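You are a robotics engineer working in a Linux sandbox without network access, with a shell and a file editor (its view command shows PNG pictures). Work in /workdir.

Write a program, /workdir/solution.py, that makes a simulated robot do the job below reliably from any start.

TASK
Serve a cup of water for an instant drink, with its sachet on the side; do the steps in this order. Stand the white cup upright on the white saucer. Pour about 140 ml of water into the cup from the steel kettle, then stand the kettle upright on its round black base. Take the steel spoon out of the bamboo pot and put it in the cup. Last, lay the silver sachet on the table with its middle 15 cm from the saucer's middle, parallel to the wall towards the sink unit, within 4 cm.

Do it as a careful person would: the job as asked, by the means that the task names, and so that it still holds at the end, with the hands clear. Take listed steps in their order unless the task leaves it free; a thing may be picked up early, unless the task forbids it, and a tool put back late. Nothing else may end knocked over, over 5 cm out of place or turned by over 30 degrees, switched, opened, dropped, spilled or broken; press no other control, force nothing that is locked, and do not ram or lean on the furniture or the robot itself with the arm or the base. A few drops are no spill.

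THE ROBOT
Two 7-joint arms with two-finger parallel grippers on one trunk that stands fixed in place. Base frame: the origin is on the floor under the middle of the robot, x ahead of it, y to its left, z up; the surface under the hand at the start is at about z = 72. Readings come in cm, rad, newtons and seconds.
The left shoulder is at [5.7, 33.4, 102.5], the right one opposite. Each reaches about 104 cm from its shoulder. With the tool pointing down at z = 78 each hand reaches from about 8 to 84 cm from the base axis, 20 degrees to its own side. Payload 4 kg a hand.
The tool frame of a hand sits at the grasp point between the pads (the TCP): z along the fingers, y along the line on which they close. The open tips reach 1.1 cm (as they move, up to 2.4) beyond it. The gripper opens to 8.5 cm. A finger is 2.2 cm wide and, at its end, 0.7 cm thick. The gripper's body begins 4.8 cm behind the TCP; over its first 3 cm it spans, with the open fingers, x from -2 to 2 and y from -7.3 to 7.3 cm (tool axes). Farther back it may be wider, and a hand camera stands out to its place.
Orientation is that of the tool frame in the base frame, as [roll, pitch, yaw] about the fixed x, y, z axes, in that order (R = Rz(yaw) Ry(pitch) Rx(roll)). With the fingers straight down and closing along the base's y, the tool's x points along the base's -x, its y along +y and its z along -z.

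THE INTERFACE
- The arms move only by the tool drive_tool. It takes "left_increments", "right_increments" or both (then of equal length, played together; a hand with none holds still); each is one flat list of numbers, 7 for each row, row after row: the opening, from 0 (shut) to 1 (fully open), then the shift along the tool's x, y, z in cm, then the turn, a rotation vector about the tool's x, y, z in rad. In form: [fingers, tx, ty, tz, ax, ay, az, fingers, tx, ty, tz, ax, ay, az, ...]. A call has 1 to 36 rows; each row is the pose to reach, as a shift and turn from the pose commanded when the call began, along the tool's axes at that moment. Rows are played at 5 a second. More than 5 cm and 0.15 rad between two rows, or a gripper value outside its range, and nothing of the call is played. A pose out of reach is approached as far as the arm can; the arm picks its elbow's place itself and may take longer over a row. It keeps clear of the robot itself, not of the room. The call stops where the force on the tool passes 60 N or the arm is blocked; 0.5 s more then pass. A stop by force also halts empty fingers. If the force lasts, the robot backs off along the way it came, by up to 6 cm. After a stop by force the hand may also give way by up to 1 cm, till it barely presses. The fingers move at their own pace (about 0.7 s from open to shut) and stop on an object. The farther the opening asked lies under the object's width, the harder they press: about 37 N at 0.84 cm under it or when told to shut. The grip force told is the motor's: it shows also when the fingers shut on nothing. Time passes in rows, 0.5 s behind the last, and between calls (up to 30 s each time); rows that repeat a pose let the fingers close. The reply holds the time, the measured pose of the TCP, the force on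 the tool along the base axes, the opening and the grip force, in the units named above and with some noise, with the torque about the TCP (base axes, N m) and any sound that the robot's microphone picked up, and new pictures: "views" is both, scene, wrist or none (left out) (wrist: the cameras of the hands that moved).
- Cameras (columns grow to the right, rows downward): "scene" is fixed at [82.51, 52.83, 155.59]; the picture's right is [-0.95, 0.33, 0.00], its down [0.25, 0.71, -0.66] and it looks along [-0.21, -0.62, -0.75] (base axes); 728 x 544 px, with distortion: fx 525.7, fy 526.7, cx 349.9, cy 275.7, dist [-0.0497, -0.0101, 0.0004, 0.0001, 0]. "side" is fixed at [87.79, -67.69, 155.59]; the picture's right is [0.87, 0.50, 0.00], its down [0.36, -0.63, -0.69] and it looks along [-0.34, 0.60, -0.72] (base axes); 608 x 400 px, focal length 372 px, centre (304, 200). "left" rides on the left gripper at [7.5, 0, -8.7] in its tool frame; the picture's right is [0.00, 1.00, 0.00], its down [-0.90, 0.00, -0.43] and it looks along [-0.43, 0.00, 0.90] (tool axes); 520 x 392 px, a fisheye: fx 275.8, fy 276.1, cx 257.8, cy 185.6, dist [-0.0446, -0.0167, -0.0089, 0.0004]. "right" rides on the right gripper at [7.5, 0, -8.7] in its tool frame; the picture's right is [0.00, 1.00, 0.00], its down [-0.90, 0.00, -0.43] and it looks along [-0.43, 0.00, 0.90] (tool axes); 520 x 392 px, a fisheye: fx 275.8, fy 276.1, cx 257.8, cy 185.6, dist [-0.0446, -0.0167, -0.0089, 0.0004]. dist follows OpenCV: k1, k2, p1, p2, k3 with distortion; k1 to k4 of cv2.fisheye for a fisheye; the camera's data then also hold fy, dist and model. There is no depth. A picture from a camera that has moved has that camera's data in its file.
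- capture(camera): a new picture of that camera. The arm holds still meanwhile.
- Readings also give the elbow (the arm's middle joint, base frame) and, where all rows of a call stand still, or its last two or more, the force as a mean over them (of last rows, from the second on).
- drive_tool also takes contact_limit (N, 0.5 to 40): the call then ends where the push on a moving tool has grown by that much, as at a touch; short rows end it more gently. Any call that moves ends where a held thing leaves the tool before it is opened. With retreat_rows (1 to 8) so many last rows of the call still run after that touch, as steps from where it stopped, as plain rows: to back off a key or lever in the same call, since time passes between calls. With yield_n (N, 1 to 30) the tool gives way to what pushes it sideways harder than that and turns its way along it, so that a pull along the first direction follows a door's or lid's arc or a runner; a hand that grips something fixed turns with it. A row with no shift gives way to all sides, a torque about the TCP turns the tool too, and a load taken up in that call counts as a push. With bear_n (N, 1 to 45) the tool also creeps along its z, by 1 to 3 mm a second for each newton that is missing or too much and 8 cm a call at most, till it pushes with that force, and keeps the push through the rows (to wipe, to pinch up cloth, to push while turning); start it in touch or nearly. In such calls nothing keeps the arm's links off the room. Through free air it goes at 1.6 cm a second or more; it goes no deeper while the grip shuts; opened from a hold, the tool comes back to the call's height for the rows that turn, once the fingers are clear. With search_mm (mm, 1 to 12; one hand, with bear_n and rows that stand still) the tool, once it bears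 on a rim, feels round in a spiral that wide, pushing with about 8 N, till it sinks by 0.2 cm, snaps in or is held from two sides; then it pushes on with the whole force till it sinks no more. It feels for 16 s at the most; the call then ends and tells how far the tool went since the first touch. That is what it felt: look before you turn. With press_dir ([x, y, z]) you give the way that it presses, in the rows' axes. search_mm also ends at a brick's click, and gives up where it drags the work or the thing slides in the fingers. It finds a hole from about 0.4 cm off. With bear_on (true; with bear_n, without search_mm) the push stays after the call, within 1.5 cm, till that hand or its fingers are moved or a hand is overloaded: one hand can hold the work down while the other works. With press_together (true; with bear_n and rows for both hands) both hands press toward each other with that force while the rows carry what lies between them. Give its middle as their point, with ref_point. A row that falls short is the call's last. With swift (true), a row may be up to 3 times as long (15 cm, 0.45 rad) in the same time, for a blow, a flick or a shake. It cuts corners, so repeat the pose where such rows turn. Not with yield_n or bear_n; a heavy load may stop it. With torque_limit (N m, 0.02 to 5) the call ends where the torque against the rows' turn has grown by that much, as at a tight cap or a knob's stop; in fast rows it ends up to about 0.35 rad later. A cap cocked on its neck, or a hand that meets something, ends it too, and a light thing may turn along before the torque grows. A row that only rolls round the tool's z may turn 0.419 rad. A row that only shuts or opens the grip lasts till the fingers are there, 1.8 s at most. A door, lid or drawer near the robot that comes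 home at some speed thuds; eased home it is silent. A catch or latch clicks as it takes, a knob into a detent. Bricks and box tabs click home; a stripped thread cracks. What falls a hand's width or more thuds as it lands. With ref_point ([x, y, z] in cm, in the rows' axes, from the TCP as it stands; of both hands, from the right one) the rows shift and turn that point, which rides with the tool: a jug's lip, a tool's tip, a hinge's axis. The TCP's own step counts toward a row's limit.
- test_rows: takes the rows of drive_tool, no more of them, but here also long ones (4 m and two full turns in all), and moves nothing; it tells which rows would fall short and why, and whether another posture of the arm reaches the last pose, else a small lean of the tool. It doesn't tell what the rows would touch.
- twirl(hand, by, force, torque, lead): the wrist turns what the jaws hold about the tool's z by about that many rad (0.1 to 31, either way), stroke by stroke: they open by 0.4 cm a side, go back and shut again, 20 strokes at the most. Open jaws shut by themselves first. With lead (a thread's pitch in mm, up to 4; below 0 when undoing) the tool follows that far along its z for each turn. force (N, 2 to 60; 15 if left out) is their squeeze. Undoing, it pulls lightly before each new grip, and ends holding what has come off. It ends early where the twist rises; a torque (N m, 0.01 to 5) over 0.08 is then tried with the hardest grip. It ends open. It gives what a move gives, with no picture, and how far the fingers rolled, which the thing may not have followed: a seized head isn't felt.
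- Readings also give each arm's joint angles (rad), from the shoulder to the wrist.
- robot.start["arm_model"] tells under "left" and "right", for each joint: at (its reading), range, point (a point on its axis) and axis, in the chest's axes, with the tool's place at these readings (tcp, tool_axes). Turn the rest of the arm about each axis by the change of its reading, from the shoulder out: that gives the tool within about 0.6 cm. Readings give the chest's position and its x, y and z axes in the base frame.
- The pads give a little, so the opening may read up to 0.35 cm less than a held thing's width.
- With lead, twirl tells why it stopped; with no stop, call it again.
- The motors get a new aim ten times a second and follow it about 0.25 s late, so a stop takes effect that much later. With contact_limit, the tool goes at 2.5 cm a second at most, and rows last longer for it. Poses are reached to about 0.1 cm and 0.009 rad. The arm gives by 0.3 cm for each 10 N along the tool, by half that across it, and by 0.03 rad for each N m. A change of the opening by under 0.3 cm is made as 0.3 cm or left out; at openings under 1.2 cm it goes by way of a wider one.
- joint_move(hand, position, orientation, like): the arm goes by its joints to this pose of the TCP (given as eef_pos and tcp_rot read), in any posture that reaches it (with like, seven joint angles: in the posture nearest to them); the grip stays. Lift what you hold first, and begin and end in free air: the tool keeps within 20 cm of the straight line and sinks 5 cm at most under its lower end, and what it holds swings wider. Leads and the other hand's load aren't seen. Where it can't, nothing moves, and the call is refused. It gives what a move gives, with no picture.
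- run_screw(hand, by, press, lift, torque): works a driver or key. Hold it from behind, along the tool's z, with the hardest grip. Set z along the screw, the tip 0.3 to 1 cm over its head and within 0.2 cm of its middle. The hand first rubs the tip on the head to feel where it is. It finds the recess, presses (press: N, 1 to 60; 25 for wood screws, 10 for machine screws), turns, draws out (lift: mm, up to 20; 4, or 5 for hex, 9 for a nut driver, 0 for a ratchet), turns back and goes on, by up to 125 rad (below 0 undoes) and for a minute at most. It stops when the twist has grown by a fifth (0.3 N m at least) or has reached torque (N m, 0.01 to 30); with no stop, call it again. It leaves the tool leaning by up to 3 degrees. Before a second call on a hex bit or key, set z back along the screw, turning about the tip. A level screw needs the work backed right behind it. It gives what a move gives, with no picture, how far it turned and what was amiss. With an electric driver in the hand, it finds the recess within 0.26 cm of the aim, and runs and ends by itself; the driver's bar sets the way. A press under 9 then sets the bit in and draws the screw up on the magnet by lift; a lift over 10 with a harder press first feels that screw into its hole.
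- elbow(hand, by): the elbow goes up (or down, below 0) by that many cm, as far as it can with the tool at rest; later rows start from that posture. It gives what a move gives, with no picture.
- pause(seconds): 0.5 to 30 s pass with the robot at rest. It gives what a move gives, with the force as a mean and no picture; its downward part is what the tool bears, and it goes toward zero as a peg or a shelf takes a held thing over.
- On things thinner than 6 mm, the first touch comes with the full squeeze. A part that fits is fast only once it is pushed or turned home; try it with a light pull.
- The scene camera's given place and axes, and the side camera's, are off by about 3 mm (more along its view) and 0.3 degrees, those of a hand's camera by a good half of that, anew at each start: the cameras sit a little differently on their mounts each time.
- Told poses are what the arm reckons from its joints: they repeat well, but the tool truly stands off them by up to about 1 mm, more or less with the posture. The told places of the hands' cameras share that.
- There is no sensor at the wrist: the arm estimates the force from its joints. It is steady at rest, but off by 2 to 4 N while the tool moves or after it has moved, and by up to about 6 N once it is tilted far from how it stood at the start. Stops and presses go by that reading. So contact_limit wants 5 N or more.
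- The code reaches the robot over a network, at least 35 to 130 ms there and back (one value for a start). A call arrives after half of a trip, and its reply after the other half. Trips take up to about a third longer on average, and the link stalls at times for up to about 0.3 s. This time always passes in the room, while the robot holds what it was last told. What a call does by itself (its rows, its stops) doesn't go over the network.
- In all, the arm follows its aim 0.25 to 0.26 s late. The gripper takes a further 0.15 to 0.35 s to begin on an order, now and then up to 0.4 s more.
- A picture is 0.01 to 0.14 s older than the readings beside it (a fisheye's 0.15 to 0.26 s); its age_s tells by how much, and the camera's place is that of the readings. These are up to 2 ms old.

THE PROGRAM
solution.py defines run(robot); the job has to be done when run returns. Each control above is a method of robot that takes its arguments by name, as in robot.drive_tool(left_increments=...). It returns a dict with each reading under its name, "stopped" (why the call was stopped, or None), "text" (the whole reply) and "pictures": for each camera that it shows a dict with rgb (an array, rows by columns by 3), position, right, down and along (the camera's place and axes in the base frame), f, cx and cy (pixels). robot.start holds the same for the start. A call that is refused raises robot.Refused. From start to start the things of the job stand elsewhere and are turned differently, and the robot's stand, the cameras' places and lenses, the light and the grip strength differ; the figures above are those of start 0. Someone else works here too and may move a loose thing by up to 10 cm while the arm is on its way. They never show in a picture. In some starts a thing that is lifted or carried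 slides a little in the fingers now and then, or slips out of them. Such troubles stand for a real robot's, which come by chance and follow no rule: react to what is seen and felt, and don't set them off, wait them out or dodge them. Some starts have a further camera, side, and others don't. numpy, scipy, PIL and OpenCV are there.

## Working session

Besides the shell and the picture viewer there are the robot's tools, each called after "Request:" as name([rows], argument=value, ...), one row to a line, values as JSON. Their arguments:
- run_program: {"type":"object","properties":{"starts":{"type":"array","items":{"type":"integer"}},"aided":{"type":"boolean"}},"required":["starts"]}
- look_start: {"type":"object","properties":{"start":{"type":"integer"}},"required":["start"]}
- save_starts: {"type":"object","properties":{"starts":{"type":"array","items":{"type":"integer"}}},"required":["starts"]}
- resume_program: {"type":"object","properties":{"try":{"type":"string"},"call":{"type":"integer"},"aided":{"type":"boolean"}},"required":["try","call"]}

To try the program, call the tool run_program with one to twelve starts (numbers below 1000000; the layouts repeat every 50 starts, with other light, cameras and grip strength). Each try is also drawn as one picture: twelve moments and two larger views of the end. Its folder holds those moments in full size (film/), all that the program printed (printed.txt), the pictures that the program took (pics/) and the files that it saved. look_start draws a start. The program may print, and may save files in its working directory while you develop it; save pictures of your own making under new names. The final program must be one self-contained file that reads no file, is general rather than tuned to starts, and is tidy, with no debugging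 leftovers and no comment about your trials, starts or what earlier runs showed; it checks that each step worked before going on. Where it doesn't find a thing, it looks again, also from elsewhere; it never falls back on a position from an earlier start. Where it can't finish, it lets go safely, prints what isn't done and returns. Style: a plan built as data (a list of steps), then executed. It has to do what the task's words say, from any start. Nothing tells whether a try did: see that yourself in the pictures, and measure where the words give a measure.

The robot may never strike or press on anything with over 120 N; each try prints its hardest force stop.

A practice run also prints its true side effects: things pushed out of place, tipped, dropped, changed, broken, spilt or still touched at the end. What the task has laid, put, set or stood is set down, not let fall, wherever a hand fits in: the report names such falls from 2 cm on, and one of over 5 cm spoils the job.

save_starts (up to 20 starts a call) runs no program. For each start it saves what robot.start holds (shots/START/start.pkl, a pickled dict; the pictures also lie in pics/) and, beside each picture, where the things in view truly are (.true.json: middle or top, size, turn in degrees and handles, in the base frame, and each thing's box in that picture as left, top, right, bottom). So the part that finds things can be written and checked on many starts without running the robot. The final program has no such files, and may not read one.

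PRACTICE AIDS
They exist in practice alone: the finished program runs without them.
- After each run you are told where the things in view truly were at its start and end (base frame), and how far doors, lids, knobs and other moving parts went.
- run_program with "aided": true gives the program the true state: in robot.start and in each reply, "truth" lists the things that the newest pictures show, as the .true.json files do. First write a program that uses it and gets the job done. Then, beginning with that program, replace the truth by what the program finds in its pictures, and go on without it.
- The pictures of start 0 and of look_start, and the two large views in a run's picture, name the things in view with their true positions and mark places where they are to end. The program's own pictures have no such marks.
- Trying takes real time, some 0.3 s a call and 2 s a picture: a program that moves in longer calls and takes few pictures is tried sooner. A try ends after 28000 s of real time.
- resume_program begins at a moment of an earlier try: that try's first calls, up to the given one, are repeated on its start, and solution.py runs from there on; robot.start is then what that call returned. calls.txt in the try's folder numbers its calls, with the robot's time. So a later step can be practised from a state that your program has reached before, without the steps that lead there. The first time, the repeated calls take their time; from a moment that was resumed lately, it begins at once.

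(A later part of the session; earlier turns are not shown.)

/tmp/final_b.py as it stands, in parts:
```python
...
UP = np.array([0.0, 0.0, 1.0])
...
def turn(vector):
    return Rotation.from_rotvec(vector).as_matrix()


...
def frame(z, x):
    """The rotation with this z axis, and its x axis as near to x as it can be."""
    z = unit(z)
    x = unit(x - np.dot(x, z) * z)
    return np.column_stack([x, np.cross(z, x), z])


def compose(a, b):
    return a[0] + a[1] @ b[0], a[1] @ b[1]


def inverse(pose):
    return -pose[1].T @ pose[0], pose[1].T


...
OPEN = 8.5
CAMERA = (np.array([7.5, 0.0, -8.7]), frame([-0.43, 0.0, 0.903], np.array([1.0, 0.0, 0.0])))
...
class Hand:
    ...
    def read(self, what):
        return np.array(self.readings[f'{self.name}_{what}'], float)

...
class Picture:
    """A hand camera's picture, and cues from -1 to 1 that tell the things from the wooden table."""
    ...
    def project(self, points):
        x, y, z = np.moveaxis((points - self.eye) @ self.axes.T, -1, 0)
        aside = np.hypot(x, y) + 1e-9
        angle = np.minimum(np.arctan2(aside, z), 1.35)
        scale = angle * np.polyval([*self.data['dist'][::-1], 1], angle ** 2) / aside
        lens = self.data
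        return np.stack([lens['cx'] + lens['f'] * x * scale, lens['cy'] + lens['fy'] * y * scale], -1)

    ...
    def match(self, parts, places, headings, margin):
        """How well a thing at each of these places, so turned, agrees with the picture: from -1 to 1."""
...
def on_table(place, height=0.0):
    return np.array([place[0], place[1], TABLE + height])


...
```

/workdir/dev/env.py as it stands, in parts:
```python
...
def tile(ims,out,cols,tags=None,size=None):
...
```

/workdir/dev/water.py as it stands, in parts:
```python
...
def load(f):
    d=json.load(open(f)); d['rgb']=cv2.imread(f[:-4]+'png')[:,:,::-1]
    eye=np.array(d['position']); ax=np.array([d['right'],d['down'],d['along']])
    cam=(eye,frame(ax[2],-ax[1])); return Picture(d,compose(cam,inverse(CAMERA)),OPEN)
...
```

View /tmp/v.png

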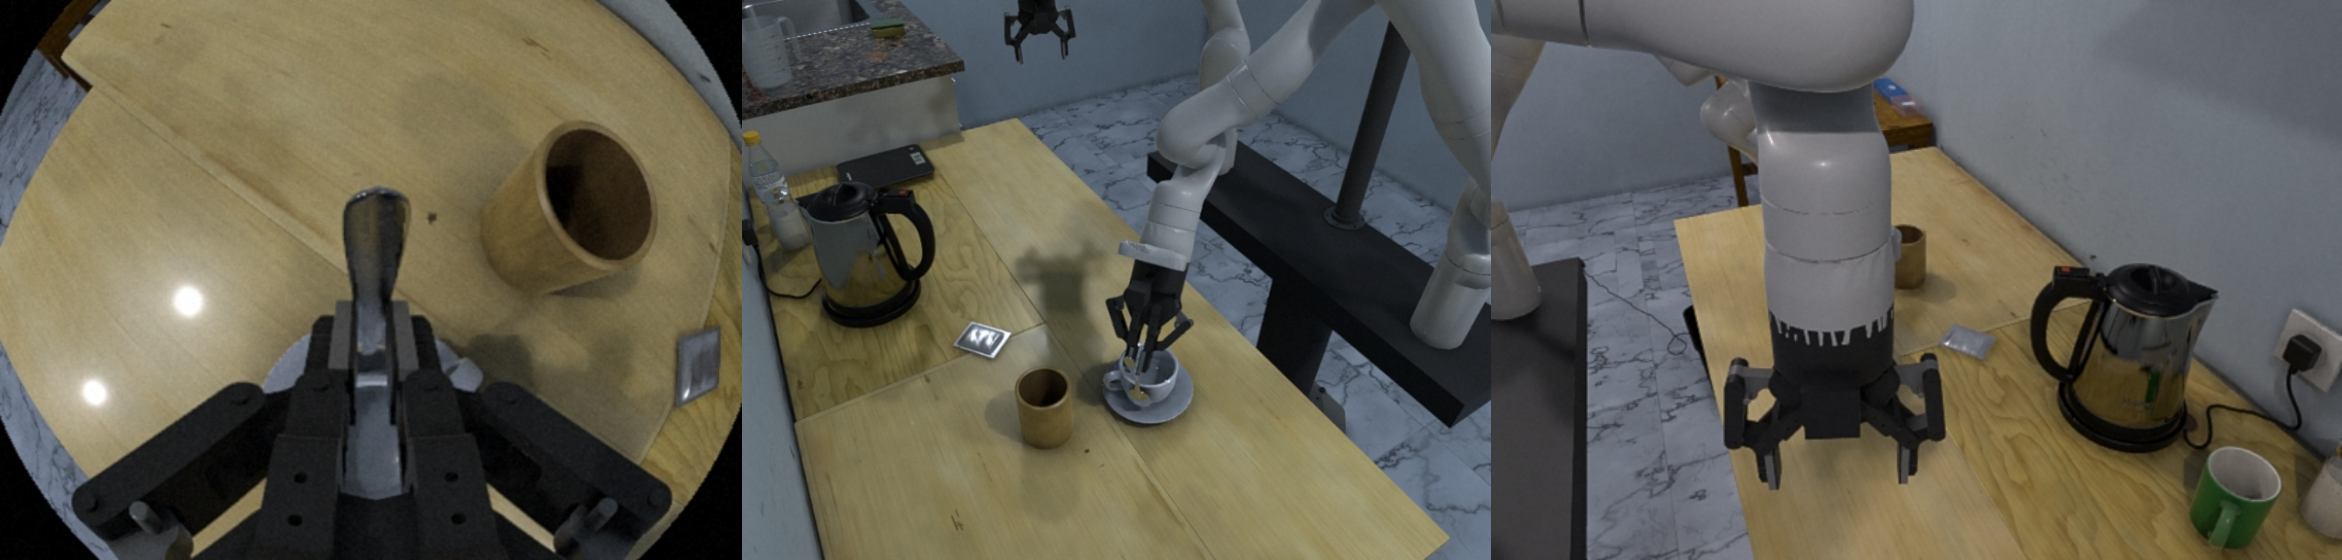

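```bash
cd /workdir; cat > /tmp/feel.py <<'E'
import glob,re,numpy as np
for d in sorted(glob.glob('runs/04[049]_*')+glob.glob('runs/05[012]_*')):
    rows=[l.split() for l in open(d+'/calls.txt') if re.match(r'\s*\d+ ',l)]
    t=np.array([float(r[1]) for r in rows]); k=[r[3] for r in rows]
    dt=np.diff(t,prepend=0)
    out=[]
    for i in range(len(k)-9):
        if k[i]=='capture' and all(x=='drive_tool' for x in k[i+1:i+7]) and t[i]>200 and 0.6<dt[i+2]<1.3 and 1.2<dt[i+3]<2.3 and 1.0<dt[i+4]<2.6 and dt[i+1]<2.5:
            out.append((rows[i][0],np.round(dt[i+5:i+9],1).tolist()))
    print(d[5:],out)
E
python3 /tmp/feel.py
```

```text
040_start201 [('230', [5.0, 2.8, 1.2, 1.5])]
040_start202 [('235', [4.4, 2.8, 1.2, 1.5])]
040_start203 [('257', [1.4, 2.2, 0.8, 2.4]), ('293', [3.6, 2.8, 1.2, 1.8])]
040_start204 [('226', [3.8, 2.8, 1.1, 1.6])]
040_start205 [('238', [3.5, 2.7, 1.2, 1.5])]
040_start206 []
040_start207 [('300', [3.7, 2.6, 1.2, 1.6])]
040_start208 []
040_start209 [('237', [4.6, 2.9, 1.2, 1.6])]
040_start210 [('229', [3.9, 2.8, 1.1, 1.6])]
044_start311 [('266', [4.0, 2.6, 1.1, 1.6])]
044_start312 [('237', [4.3, 2.9, 1.1, 1.6])]
044_start313 [('245', [4.8, 2.7, 1.2, 1.7])]
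044_start314 [('264', [5.6, 2.5, 1.2, 1.6])]
044_start315 [('240', [3.3, 2.8, 1.4, 1.5])]
044_start316 [('260', [2.2, 1.3, 2.2, 0.7]), ('313', [1.3, 1.2, 2.1, 0.8]), ('365', [1.8, 1.2, 2.1, 0.8])]
044_start317 [('247', [4.2, 2.9, 1.6, 1.6])]
044_start318 [('235', [4.7, 2.8, 1.0, 1.6])]
044_start319 [('236', [3.8, 2.8, 1.2, 1.7])]
044_start320 [('260', [3.8, 2.6, 1.2, 1.6])]
044_start321 [('272', [3.8, 2.6, 1.2, 1.7])]
044_start322 [('257', [1.2, 2.1, 0.7, 2.4]), ('293', [4.2, 2.7, 1.2, 1.5])]
049_start323 [('248', [4.7, 2.6, 1.1, 1.6])]
049_start324 [('228', [3.9, 2.6, 1.2, 1.5])]
049_start325 [('234', [4.1, 2.5, 1.2, 1.6])]
049_start326 [('249', [4.3, 2.6, 1.1, 1.5])]
049_start327 [('239', [4.6, 2.6, 1.2, 1.6])]
049_start328 [('254', [4.4, 2.8, 1.2, 1.6])]
049_start329 [('259', [3.9, 2.5, 1.2, 1.6])]
049_start330 [('275', [1.4, 1.2, 2.2, 0.7]), ('309', [4.8, 2.6, 1.2, 1.6])]
049_start331 [('257', [6.2, 2.8, 1.3, 1.6])]
049_start332 [('232', [1.2, 2.1, 0.8, 1.8]), ('265', [3.3, 2.6, 1.1, 1.6])]
049_start333 [('243', [4.7, 2.7, 1.2, 1.6])]
049_start334 [('258', [4.2, 2.8, 1.2, 1.6])]
050_start335 [('238', [3.8, 2.8, 1.3, 1.6])]
050_start336 [('254', [2.8, 1.2, 2.1, 0.8]), ('291', [2.1, 2.8, 1.3, 1.6]), ('306', [3.6, 2.7, 1.2, 1.7])]
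050_start337 [('229', [1.8, 1.3, 2.2, 0.8]), ('266', [3.7, 2.8, 1.2, 1.5])]
050_start338 [('241', [4.6, 2.7, 1.2, 1.6])]
050_start339 [('239', [3.9, 2.6, 1.1, 1.6])]
050_start340 [('378', [3.5, 2.8, 1.1, 1.6])]
050_start341 [('244', [4.6, 2.8, 1.0, 1.6])]
050_start342 [('266', [3.8, 2.8, 1.2, 1.6])]
050_start343 [('266', [5.2, 2.6, 0.9, 1.6])]
050_start344 [('232', [4.8, 2.5, 1.2, 1.6])]
050_start345 [('234', [3.8, 2.6, 1.2, 1.5])]
050_start346 [('287', [1.3, 1.2, 2.2, 0.8]), ('321', [2.9, 2.8, 1.6, 1.6])]
051_start347 [('248', [1.3, 1.2, 2.3, 0.8]), ('282', [3.8, 2.6, 1.2, 1.6])]
051_start348 [('268', [5.1, 2.8, 1.2, 1.6])]
051_start349 [('235', [3.9, 2.6, 1.1, 1.6])]
051_start350 [('262', [3.6, 2.7, 1.1, 1.6])]
051_start351 [('232', [4.9, 2.8, 1.4, 1.6])]
051_start352 [('239', [4.4, 2.6, 1.2, 1.6])]
051_start353 [('248', [4.1, 2.6, 1.4, 1.6])]
051_start354 [('226', [1.2, 2.1, 1.0, 2.7]), ('256', [3.6, 2.6, 1.2, 1.6])]
051_start355 [('243', [3.5, 2.6, 1.4, 1.6])]
051_start356 [('257', [4.4, 2.8, 1.1, 1.8])]
051_start357 [('273', [3.9, 2.8, 1.3, 1.6])]
051_start358 [('245', [3.5, 2.8, 1.1, 1.7])]
052_start359 [('306', [4.4, 2.6, 1.1, 1.6])]
052_start360 [('246', [4.0, 2.7, 1.2, 1.6])]
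052_start361 [('225', [4.5, 2.6, 1.2, 1.5]), ('263', [1.6, 1.6, 1.3, 1.3])]
052_start362 [('233', [4.4, 2.6, 1.1, 1.6])]
052_start363 [('231', [4.2, 2.8, 1.2, 1.6])]
052_start364 [('236', [4.8, 2.7, 1.4, 1.5])]
052_start365 [('227', [3.4, 2.7, 1.3, 1.6])]
052_start366 [('287', [4.5, 2.6, 1.2, 1.6])]
052_start367 [('247', [4.5, 2.9, 1.2, 1.5])]
052_start368 [('239', [1.2, 2.2, 0.7, 1.9]), ('269', [4.0, 2.7, 1.2, 1.5])]
052_start369 [('230', [3.9, 1.6, 1.2, 1.3])]
052_start370 [('258', [4.7, 2.5, 1.1, 1.6])]
```

```bash
cd /workdir; cat dev/hook.py; cat dev/build.sh; cat dev/env.py; cat dev/steps; cat src/a_geometry.py
```

```text
import pickle, time, traceback
LOG=[]
NAMES={'cup':'cup','saucer':'saucer','kettle':'electric kettle','base':'kettle base','sachet':'drink sachet','pot':'bamboo pot','spoon':'spoon'}
def truth(rep):
    t=rep.get('truth') or []
    if isinstance(t,dict): t=t['things']
    return {a['name']:a for a in t}
Hand.wait=lambda s,t:s.call('pause',seconds=float(t))
def true_thing(T,name):
    a=T.get(NAMES.get(name))
    if a is None: return None
    c=np.array(a.get('centre',a.get('top')),float); h=a['yaw']*DEG
    c=c-{'cup':1.35,'kettle':3.45}.get(name,0)*toward(h)
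    c[2]=a['foot_top_z'][0] if name in('cup','kettle') else TABLE
    return Thing(c,h)
def true_kettle(t):
    K=t['electric kettle']
    pts=[(K['centre'],[3.45,0,10.9]),(K['handles'][0],[13.92,0,12.5])]
    if 'kettle lid' in t: pts+=[(t['kettle lid']['centre'],[-0.05,0,20.6]),(t['kettle lid']['pivot'],[6.3,0,20.6])]
    if 'kettle switch' in t: pts+=[(t['kettle switch']['centre'],[10.6,0,21.7])]
    if len(pts)<3: return None
    A=np.array([p[0] for p in pts],float); B=np.array([p[1] for p in pts],float)
    Rk=Rotation.align_vectors(A-A.mean(0),B-B.mean(0))[0].as_matrix()
    return A.mean(0)-Rk@B.mean(0),Rk
_call=Hand.call
TAG=['']; QUIET=True
def call(self,control,**kw):
    rep=_call(self,control,**kw)
    if control=='capture' and 'pictures' in rep:
        pic=rep['pictures'][kw['camera']]
        LOG.append(dict(tag=TAG[0],cam=kw['camera'],pic=pic,truth=truth(rep),state={k:v for k,v in self.readings.items() if k not in('pictures','arm_model','truth','text')}))
    if 'text' in rep:
        r=self.readings; n=self.name
        open('trace.txt','a').write('%.1f %s %s %s p%s F%s M%s g%.2f/%.0f %s\n'%(r['clock'],TAG[0],n[0],control[:5],r[n+'_eef_pos'],r[n+'_force'],r[n+'_moment'],r[n+'_opening'],r[n+'_gripper_force'],rep['text'].split('chest axes')[-1].split(']]')[-1].replace('\n',' | ')[:300]))
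    if rep.get('stopped') and not QUIET: print('   stop',self.name,TAG[0],rep['stopped'][:90])
    return rep
Hand.call=call
def true_sight(T,name):
    if name=='sachet' and 'drink sachet' in T:
        a=true_thing(T,name); return Thing(a.place+0.6*toward(a.heading+np.pi/2),a.heading)
    if name=='spoon' and name in T: return Thing(on_table(T[name]['centre']),T[name]['yaw']*DEG)
    if name=='leaning spoon' and 'spoon' in T: return Thing(on_table(T['spoon']['centre'])-1.7*toward(T['spoon']['yaw']*DEG),T['spoon']['yaw']*DEG)
    return true_thing(T,name)
class DevJob(Job):
    verbose=True
    def sight(self,picture,name,*a,**k):
        global search
        _s=search; got=[]
        def spy(*x): got.append(_s(*x)); return got[-1]
        search=spy
        try: r=Job0.sight(self,picture,name,*a,**k)
        finally: search=_s
        LOG[-1]['tag']=name; LOG[-1]['things']={k:tuple(v) for k,v in self.things.items()}; t=true_sight(LOG[-1]['truth'],name); b,sc=got[0]
        e=(apart(b.place,t.place),abs(wrap(2*(b.heading-t.heading)))/2/DEG*(name not in ROUND)) if t else (-1,0)
        if name in('stirring spoon','leaning spoon') and sc<0.4: return r
        if name=='saucer' and sc>0.38 and e[0]<0.6: return r
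        if sc<k.get('least',0.55)+0.1 or e[0]>0.6 or e[1]>5 or r>1.5: print('  see#%d %s off %.1f sc %.2f err %.1f %.0f'%(len(LOG)-1,name,r,sc,*e))
        return r
    def find_rim(self,picture):
        r=Job0.find_rim(self,picture); LOG[-1]['tag']='rim'; LOG[-1]['things']={k:tuple(v) for k,v in self.things.items()}; t=true_thing(LOG[-1]['truth'],'cup')
        if not r or t and apart(t.place,self.things['cup'].place)>0.4: print('  rim#%d'%(len(LOG)-1),r,t and self.things['cup'].place-t.place)
        return r
    def confirm(self,hand,name,look=None,least=0.5):
        m=Picture.match; got=[]
        def spy(*a): got.append(m(*a)); return got[-1]
        Picture.match=spy
        try: Job0.confirm(self,hand,name,look,least)
        finally:
            Picture.match=m
            if got:
                LOG[-1]['tag']='held '+name; LOG[-1]['things']={k:tuple(v) for k,v in self.things.items()}; t=true_sight(LOG[-1]['truth'],name)
                e=apart(t.place,self.things[name].place) if t else -1
                if got[0].max()<1.4*least or e>0.6: print('  held#%d %s %.2f err %.1f'%(len(LOG)-1,look or name,got[0].max(),e))
    def cup_is_filled(self):
        r=Job0.cup_is_filled(self); print('  filled',r,WLOG); WLOG.clear(); return r
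    def kettle_is_on_base(self):
        NS.clear(); r=Job0.kettle_is_on_base(self); T=LOG[-1]['truth']; k=true_kettle(T); b=T.get('kettle base')
        LOG[-1]['tag']='foot'; LOG[-1]['things']={k:tuple(v) for k,v in self.things.items()}
        print('  on base',r,'top %.1f'%apart(self.things['kettle'].place,self.things['base'].place),'foot',len(NS)==2 and NS[0] is not None and NS[1] is not None and (NS[0]-NS[1])[:2].round(1),k and b and 'true %s tilt %.1f base %s'%((k[0]-on_table(b['centre'],BASE_TOP)).round(1),np.arccos(k[1][2,2])/DEG,b['centre'][:2])); return r
    def nudge_kettle(self):
        print('nudge',end=' '); Job0.nudge_kettle(self)
    def fill(self,tilt_to):
        self.note('pinch'); TAG[0]='fill'; Job0.fill(self,tilt_to); TAG[0]='back'; print('  water from %.1f deg:'%(53+0.8*WLOG.count('0')),' '.join(w for w in WLOG if w!='0')); WLOG.clear()
    def note(self,tag):
        if not self.verbose: return
        h=self.right; h.call('capture',camera=h.name); LOG[-1]['tag']=tag; T=LOG[-1]['truth']
        k=true_kettle(T) if 'electric kettle' in T else None
        if k is None: return
        want=compose(h.aim,inverse(self.hold)); e=turn_vector(want[1].T@k[1])/DEG
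        tilt=np.arccos(k[1][2,2])/DEG; d=compose(k,(SPOUT,np.eye(3)))[0]-compose(want,(SPOUT,np.eye(3)))[0]
        print('  %s r%.0f t%.1f y%.0f sp %s g%.1f/%.0f'%(tag,e[0],-e[1],e[2],d.round(1),h.opening,h.read('gripper_force')))
    def set_kettle_down(self,way):
        q=self.right.joints[None]
        for p0,p1 in zip([self.right.aim]+way.poses[:1],way.poses[:2]):
            for p in between(p0,p1,12): q=self.right.chain.approach(q,*p,3)[0]
        k=inverse(handle_hold()); st=self.right.chain.strain(q,np.r_[k[0]+k[1]@KETTLE_MIDDLE,KETTLE_KILOS])[0]
        if way.label.place[2]>73: print('  land d%.0f h%.0f side%.0f c%.1f strain %.1f'%(apart(self.things['base'].place,[5.7,-33.4]),way.label.heading/DEG,heading_of(way.label.place-self.things['base'].place)/DEG%360,way.cost,st),end=' ')
        print('F%.0f'%self.right.read('force')[2],end=' '); Job0.set_kettle_down(self,way)
    def juggle(self):
        h=self.left; f=Hand.follow
        def follow(poses,*a,**k):
            if h.taken_at and len(poses)==3:
                for i in range(4):
                    try: f(h,poses[:2],*a,**k); f(h,poses[:1],*a,**k)
                    except Trouble: print('  lost in round',i,'at',h.pose[0]); raise
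                h.look(); t=LOG[-1]['truth'].get('spoon'); print('  held 4 rounds g%.2f/%.0f'%(h.opening,h.read('gripper_force')),t and compose(inverse(h.pose),(np.array(t['centre']),np.eye(3)))[0].round(1))
            f(h,poses,*a,**k)
        h.follow=follow
    def dropper(self):
        """let the spoon fall at chosen points of its way to the cup"""
        h=self.left; f=Hand.follow; n=int(abs(self.things['cup'].place[0])*7)%len(DROPS); todo=DROPS[n:]+DROPS[:n]; cf=self.confirm; S=[]
        def confirm(hand,name,*a,**k): S[:]=[self.things[name]]; cf(hand,name,*a,**k)
        self.confirm=confirm
        def follow(poses,*a,**k):
            if h.taken_at and len(poses)==3 and a==(3.5,0.14):
                print('  lean %.0f'%(np.arccos(min(1,-h.aim[1][2,2]))/DEG),'g%.2f'%h.opening,end='')
                if todo:
                    d=todo.pop(0); rows=h.rows(poses[:2],*a); b=compose(inverse(h.aim),(S[0].place+6*toward(S[0].heading)+UP,np.eye(3)))
                    cup=self.things['cup'].place; bowl=lambda r:apart(compose(r[0],b)[0],cup)
                    i=next((i for i,r in enumerate(rows) if i>2 and bowl(r)<d),len(rows)-1)
                    h.drive(rows[:i+1]+[(rows[i][0],3.0)]*3); h.taken_at=None; h.look(); t=LOG[-1]['truth'].get('spoon'); LOG[-1]['tag']='dropped'
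                    print('  DROP at %.1f:'%bowl(rows[i]),t and ((np.array(t['centre'])-on_table(cup)).round(1),t['yaw'],t.get('tilt')))
                    raise Trouble('dropped')
            f(h,poses,*a,**k)
        h.follow=follow
    def spoon_shows_from_aside(self):
        global fits
        f=fits; got=[]
        def spy(*a): got.append(f(*a)); return got[-1]
        fits=spy
        try: r=Job0.spoon_shows_from_aside(self)
        finally: fits=f
        print('  aside#%d'%(len(LOG)-1),r,np.round(got,2)); return r
    def ways_into_open(self,*a):
        print('  RELAY',end=''); return Job0.ways_into_open(self,*a)
    def force_relay(self):
        w=self.ways_into_cup; n=[0]; o=self.ways_into_open
        def ways(*a):
            r=w(*a); n[0]+=1
            return [] if n[0] in (1,) else r
        def opn(*a):
            r=o(*a); k=len(SPOON_GRIPS+LEANING_GRIPS); return [x._replace(cost=self.left.random.uniform(0,9)) if i%k>3 and np.isfinite(x.cost) else x._replace(cost=x.cost+20) for i,x in enumerate(r)]
        self.ways_into_cup=ways; self.ways_into_open=opn
    def potdrop(self):
        """let the spoon fall early on its way from the pot"""
        h=self.left; f=h.follow; todo=[3+int(abs(self.things['cup'].place[0])*7)%4]
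        def follow(poses,*a,**k):
            if h.taken_at and len(poses)==2 and a==(3.5,0.14) and todo:
                rows=h.rows(poses,*a); i=min(todo.pop(),len(rows)-1)
                h.drive(rows[:i+1]+[(rows[i][0],6.0)]*3); h.taken_at=None; h.look(); t=LOG[-1]['truth'].get('spoon'); LOG[-1]['tag']='dropped'
                print('  POTDROP row %d/%d:'%(i,len(rows)),t and ((np.array(t['centre'])-self.things['pot'].place).round(1),t['yaw'],t.get('tilt')))
                raise Trouble('dropped')
            f(poses,*a,**k)
        h.follow=follow
    def misput(self):
        for d,a,blind in ((7.5,320,1),(10,20,1),(6,100,1),(9,70,1)):
            at=self.cup_is_at_saucer; si=self.sight
            def fake():
                r=at(); s=self.things['saucer']; self.things['saucer']=Thing(s.place+d*toward(a*DEG))
                if blind: self.sight=lambda p,n,**k: 0 if n=='saucer' else si(p,n,**k)
                return r
            self.cup_is_at_saucer=fake
            try: self.cup_to_saucer()
            except Trouble as e: print('T',e); self.let_go()
            del self.cup_is_at_saucer; self.__dict__.pop('sight',None)
            ok=self.cup_is_on_saucer(); T=LOG[-1]['truth']; print('misput',d,blind,ok,'off %.1f tilt'%apart(true_thing(T,'cup').place,true_thing(T,'saucer').place),T['cup']['tilt'],T['saucer']['centre'])
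            if not ok: print(' redo',carry_out(self,PLAN[2]),LOG[-1]['truth']['cup']['tilt'],LOG[-1]['truth']['cup']['yaw'],LOG[-1]['truth']['saucer']['centre'])
    def crush(self):
        def lay(hand,poses):
            hand.follow([raised(poses[1],2)]); hand.enclose(poses[1])
            for o in CRUSH:
                hand.grip(7); hand.grip(o); hand.wait(0.5); print('%.1f:%.2f/%.1f'%(o,hand.opening,hand.read('gripper_force')),end=' ')
            hand.grip(OPEN); hand.follow([poses[0]])
        self.lay_sachet=lay; self.move_sachet([self.measure_sachet().place])
    def dump(self):
        hand=self.use(self.left); cup=self.things['cup']; ways=[]
        for side in cup.heading + np.arange(70, 291, 27.5) * DEG:
            for flip in (0,1):
                take=compose(pose_of(Thing(cup.place, side + np.pi / 2)), pinch([0, -4.45, 6], 0, flip, 0.7, 2.1))
                for sg in (1,-1):
                    ways.append(Way(0,[raised(take,12),take,raised(take,18),(take[0]+18*UP,turn(sg*115*DEG*toward(side+np.pi/2))@take[1])]))
        w=hand.begin(ways,near=['cup','saucer'],opening=3.5).poses
        hand.follow([w[1]],1.5,opening=3.5); hand.grip(0); hand.follow(w[2:],1.5,0.06); hand.wait(3)
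CRUSH=(5.2,0); DROPS=[7.5]
Job0=Job; WLOG=[]; _water_in=water_in
def water_in(*a):
    w=_water_in(*a); WLOG.append('%.0f'%w); return w
NS=[]; _near_side=near_side
def near_side(*a):
    NS.append(_near_side(*a)); return NS[-1]
_run=run
def dev_run(robot,steps,cls=DevJob):
    """steps: digits = plan steps, words = methods"""
    job=cls(robot); ok=True
    try:
        for s in steps:
            TAG[0]=s
            if s.isdigit():
                st=PLAN[int(s)]; st=st._replace(actions=[getattr(cls,a.__name__) for a in st.actions],check=getattr(cls,st.check.__name__))
                if not carry_out(job,st): raise Trouble('step failed')
                continue
            r=getattr(job,s)()
            if r is not None and not r: print(s,r)
    except Trouble as e: print('TROUBLE in',s,e); ok=False
    except Exception: traceback.print_exc(file=__import__('sys').stdout); ok=False
    if LOG: pickle.dump(LOG,open('log.pkl','wb'))
    return job,ok
#!/bin/bash
# dev/build.sh step step ...  -> aided development build
cd /workdir; cat src/[a-d]*.py dev/hook.py > solution.py
echo "np.set_printoptions(precision=2,suppress=True,linewidth=200)
def run(robot):
    dev_run(robot,'$*'.split())" >> solution.py
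import sys,glob,json,pickle,time
src=''.join(open(f).read() for f in sorted(glob.glob('/workdir/src/[a-d]*.py')))+open('/workdir/dev/hook.py').read()
exec(compile(src,'all','exec'))
np.set_printoptions(precision=2,suppress=True,linewidth=200)
def logs(run): return pickle.load(open(sorted(glob.glob(f'/workdir/runs/{run}*'),key=len)[0]+'/log.pkl','rb'))
def shots(i):
    s=pickle.load(open(f'/workdir/shots/{i}/start.pkl','rb')); T={}
    for f in glob.glob(f'/workdir/shots/{i}/pics/*.true.json'):
        for t in json.load(open(f))['things']: T[t['name']]=t
    return s,T
def tile(ims,out,cols,tags=None,size=None):
    r=[]
    for i,im in enumerate(ims):
        im=np.clip(np.nan_to_num(im),0,255).astype(np.uint8)
        im=np.ascontiguousarray(im[:,:,::-1] if im.ndim==3 else np.dstack([im]*3))
        if size: im=cv2.resize(im,size,interpolation=cv2.INTER_AREA if size[0]<im.shape[1] else cv2.INTER_CUBIC)
        if tags: cv2.putText(im,str(tags[i]),(3,13),0,0.45,(0,255,255),1)
        r.append(im)
    while len(r)%cols: r.append(r[0]*0)
    cv2.imwrite(out,np.vstack([np.hstack(r[i:i+cols]) for i in range(0,len(r),cols)]))
def pic_of(l):
    st=l['state']; h=l['cam']
    return Picture(l['pic'],(np.array(st[h+'_eef_pos']),Rotation.from_euler('xyz',st[h+'_tcp_rot']).as_matrix()),st[h+'_opening'])
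def start_pics(s): return [pic_of(dict(state=s,cam=h,pic=s['pictures'][h])) for h in ('left','right')]
def true_all(T):
    t=T['pale worktable top']; t=np.array(t.get('top',t.get('centre')))
    D={n:true_thing(T,n) for n in ('saucer','cup','kettle','base','sachet')}
    if D['sachet']: D['sachet']=Thing(D['sachet'].place+0.6*toward(D['sachet'].heading+np.pi/2),D['sachet'].heading)
    D['pot']=Thing(t+[2.3,29,0]); D['mug']=Thing(t+[15.3,-38,0]); return D,t
0 1 2 3 4 5 6 withdraw
"""Serve a cup of water on its saucer, with a spoon in it and a drink sachet beside it.

Lengths are in cm and angles in rad. A pose is a pair (place, rotation matrix) in the base frame.
"""
from collections import namedtuple
from itertools import product

import cv2
import numpy as np
from scipy.spatial.transform import Rotation

TABLE = 72.0
TALLEST = 24.0  # nothing on the table stands higher
UP = np.array([0.0, 0.0, 1.0])
DEG = np.pi / 180


class Trouble(Exception):
    """A step could not go on as planned."""


# ---------------------------------------------------------------- geometry

def unit(v):
    return np.asarray(v, float) / np.linalg.norm(v)


def toward(heading):
    return np.array([np.cos(heading), np.sin(heading), 0.0])


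def heading_of(v):
    return np.arctan2(v[1], v[0])


def wrap(angle):
    return (angle + np.pi) % (2 * np.pi) - np.pi


def apart(a, b):
    return np.hypot(a[0] - b[0], a[1] - b[1])


def turn(vector):
    return Rotation.from_rotvec(vector).as_matrix()


def turn_vector(matrix):
    return Rotation.from_matrix(matrix).as_rotvec()


def frame(z, x):
    """The rotation with this z axis, and its x axis as near to x as it can be."""
    z = unit(z)
    x = unit(x - np.dot(x, z) * z)
    return np.column_stack([x, np.cross(z, x), z])


def compose(a, b):
    return a[0] + a[1] @ b[0], a[1] @ b[1]


def inverse(pose):
    return -pose[1].T @ pose[0], pose[1].T


def raised(pose, height):
    return pose[0] + height * UP, pose[1]


def backed(pose, length):
    return pose[0] - length * pose[1][:, 2], pose[1]


def steps_between(a, b, shift, angle):
    return max(1, int(np.ceil(max(np.linalg.norm(b[0] - a[0]) / shift,
                                  np.linalg.norm(turn_vector(a[1].T @ b[1])) / angle) - 1e-6)))


def between(a, b, count):
    """Even steps from pose a, which is left out, to pose b."""
    parts = np.arange(1, count + 1)[:, None] / count
    return list(zip(a[0] + parts * (b[0] - a[0]), a[1] @ turn(parts * turn_vector(a[1].T @ b[1]))))
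```

```bash
cd /workdir; cat dev/water.py; cat dev/ends.py; python3 - <<'E'
import json
print(json.load(open('/workdir/runs/052_start369/pics/276_left.json')))
E
```

```text
"""water level in the check picture of each try of an unaided run: python3 dev/water.py RUN"""
exec(open('/workdir/dev/env.py').read())
def load(f):
    d=json.load(open(f)); d['rgb']=cv2.imread(f[:-4]+'png')[:,:,::-1]
    eye=np.array(d['position']); ax=np.array([d['right'],d['down'],d['along']])
    cam=(eye,frame(ax[2],-ax[1])); return Picture(d,compose(cam,inverse(CAMERA)),OPEN)
hs=np.arange(0.7,5.75,0.05); vol=np.cumsum(np.pi*np.interp(hs,*CUP_INSIDE.T)**2*0.05)
ims=[];tags=[]
for r in sorted(glob.glob(f'/workdir/runs/{sys.argv[1]}_start*')):
    fs=sorted(glob.glob(r+'/pics/*_left.json')); E=np.array([json.load(open(f))['position'] for f in fs])
    same=np.r_[False,np.linalg.norm(np.diff(E,axis=0),axis=1)<0.3]; run=np.zeros(len(fs),int)
    for i in range(1,len(fs)): run[i]=run[i-1]+1 if same[i] else 0
    i=max(k for k in range(len(fs)) if run[k]>5); i+=np.linalg.norm(E[i+1]-E[i])<25 and E[i+1][2]<101; p=load(fs[i]); d=p.axes.T@turn([0,0,0])[2]
    guess=p.eye+24*(frame(p.axes[2],-p.axes[1])@turn([0,0.15,0]))[:,2]; guess[2]=TABLE+SAUCER_WELL
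    cup=search([p],'rim',around(guess,4,0.25))[0].place; w=water_in(p,cup)
    c=p.project((cup+4*UP)[None])[0].astype(int); S=4; im=p.rgb[c[1]-62:c[1]+62,c[0]-62:c[0]+62]; im=cv2.resize(np.clip(im*170/np.percentile(im[40:84,40:84],70),0,255),None,fx=S,fy=S,interpolation=cv2.INTER_CUBIC).clip(0,255).astype(np.uint8)
    for ml,col in ((110,(255,0,0)),(140,(0,255,0)),(170,(255,0,0))):
        h=np.interp(ml,vol,hs); pts=ring(cup,[np.interp(h,*CUP_INSIDE.T)],[h],heading_of(cup-p.eye)+np.array([-1.0,-0.35,0.35,1.0]))[0]
        for q in p.project(pts): cv2.circle(im,tuple(((q-c+62.5)*S).astype(int)),2,col,-1)
    ims.append(im); tags.append('%s %.0f ml'%(r.split('start')[1],w))
print(tags); tile(ims,'/tmp/v.png',6,tags,(270,270))
"""last picture of the cup in each try of a run: python3 dev/ends.py RUN"""
exec(open('/workdir/dev/env.py').read())
ims=[];tags=[]
for r in sorted(glob.glob(f'/workdir/runs/{sys.argv[1]}_start*')):
    f=sorted(glob.glob(r+'/film/*'))[-1]; im=cv2.imread(f)[:,:,::-1].astype(float)
    ims.append(im*min(2.2,105/im.mean())); tags.append(r.split('start')[1])
print(f,im.shape)
tile(ims,'/tmp/v.png',4,tags,(390,291))
{'position': [57.44, 16.84, 108.6], 'right': [0.4984, -0.867, 0.0019], 'down': [-0.858, -0.4929, 0.1449], 'along': [-0.1247, -0.0738, -0.9894], 'f': 275.8, 'cx': 257.8, 'cy': 185.6, 'fy': 276.1, 'dist': [-0.0446, -0.0167, -0.0089, 0.0004], 'model': 'fisheye', 'age_s': 0.241}
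```

```bash
cd /workdir; export OMP_NUM_THREADS=1; cat > dev/stir.py <<'E'
"""the pictures of the spoon-in-cup check of all runs"""
exec(open('/workdir/dev/env.py').read())
def load(f):
    d=json.load(open(f)); d['rgb']=cv2.imread(f[:-4]+'png')[:,:,::-1]
    eye=np.array(d['position']); ax=np.array([d['right'],d['down'],d['along']])
    cam=(eye,frame(ax[2],-ax[1])); return Picture(d,compose(cam,inverse(CAMERA)),OPEN)
def checks(pat):
    out=[]
    for r in sorted(glob.glob(f'/workdir/runs/{pat}_start*')):
        for f in sorted(glob.glob(r+'/pics/*_left.json')):
            d=json.load(open(f)); ax=np.array([d['right'],d['down'],d['along']])
            t=np.array(d['position'])+24*(frame(ax[2],-ax[1])@turn([0,0.15,0]))[:,2]
            if abs(t[2]-84.5)<0.35 and int(f.split('/')[-1][:3])>20 and t[1]>-12: out.append((f,on_table(t,0.5)))
    return out
def crop(p,cup,R=105,S=180):
    c=p.project((cup+6*UP)[None])[0].astype(int); im=cv2.copyMakeBorder(p.rgb,R,R,R,R,0)[c[1]:c[1]+2*R,c[0]:c[0]+2*R]
    return cv2.resize(np.clip(im*150/np.percentile(im,75),0,255),(S,S))
if __name__=='__main__' and len(sys.argv)>1:
    C=[c for a in sys.argv[1:] for c in checks(a)]
    tile([crop(load(f),cup,130,200) for f,cup in C],'/tmp/v.png',10,[f.split('start')[1].split('/')[0]+':'+f.split('/')[-1][:3] for f,_ in C]); print(len(C))
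E
python3 dev/stir.py 044 049 050 051 052
```

```text
92
```

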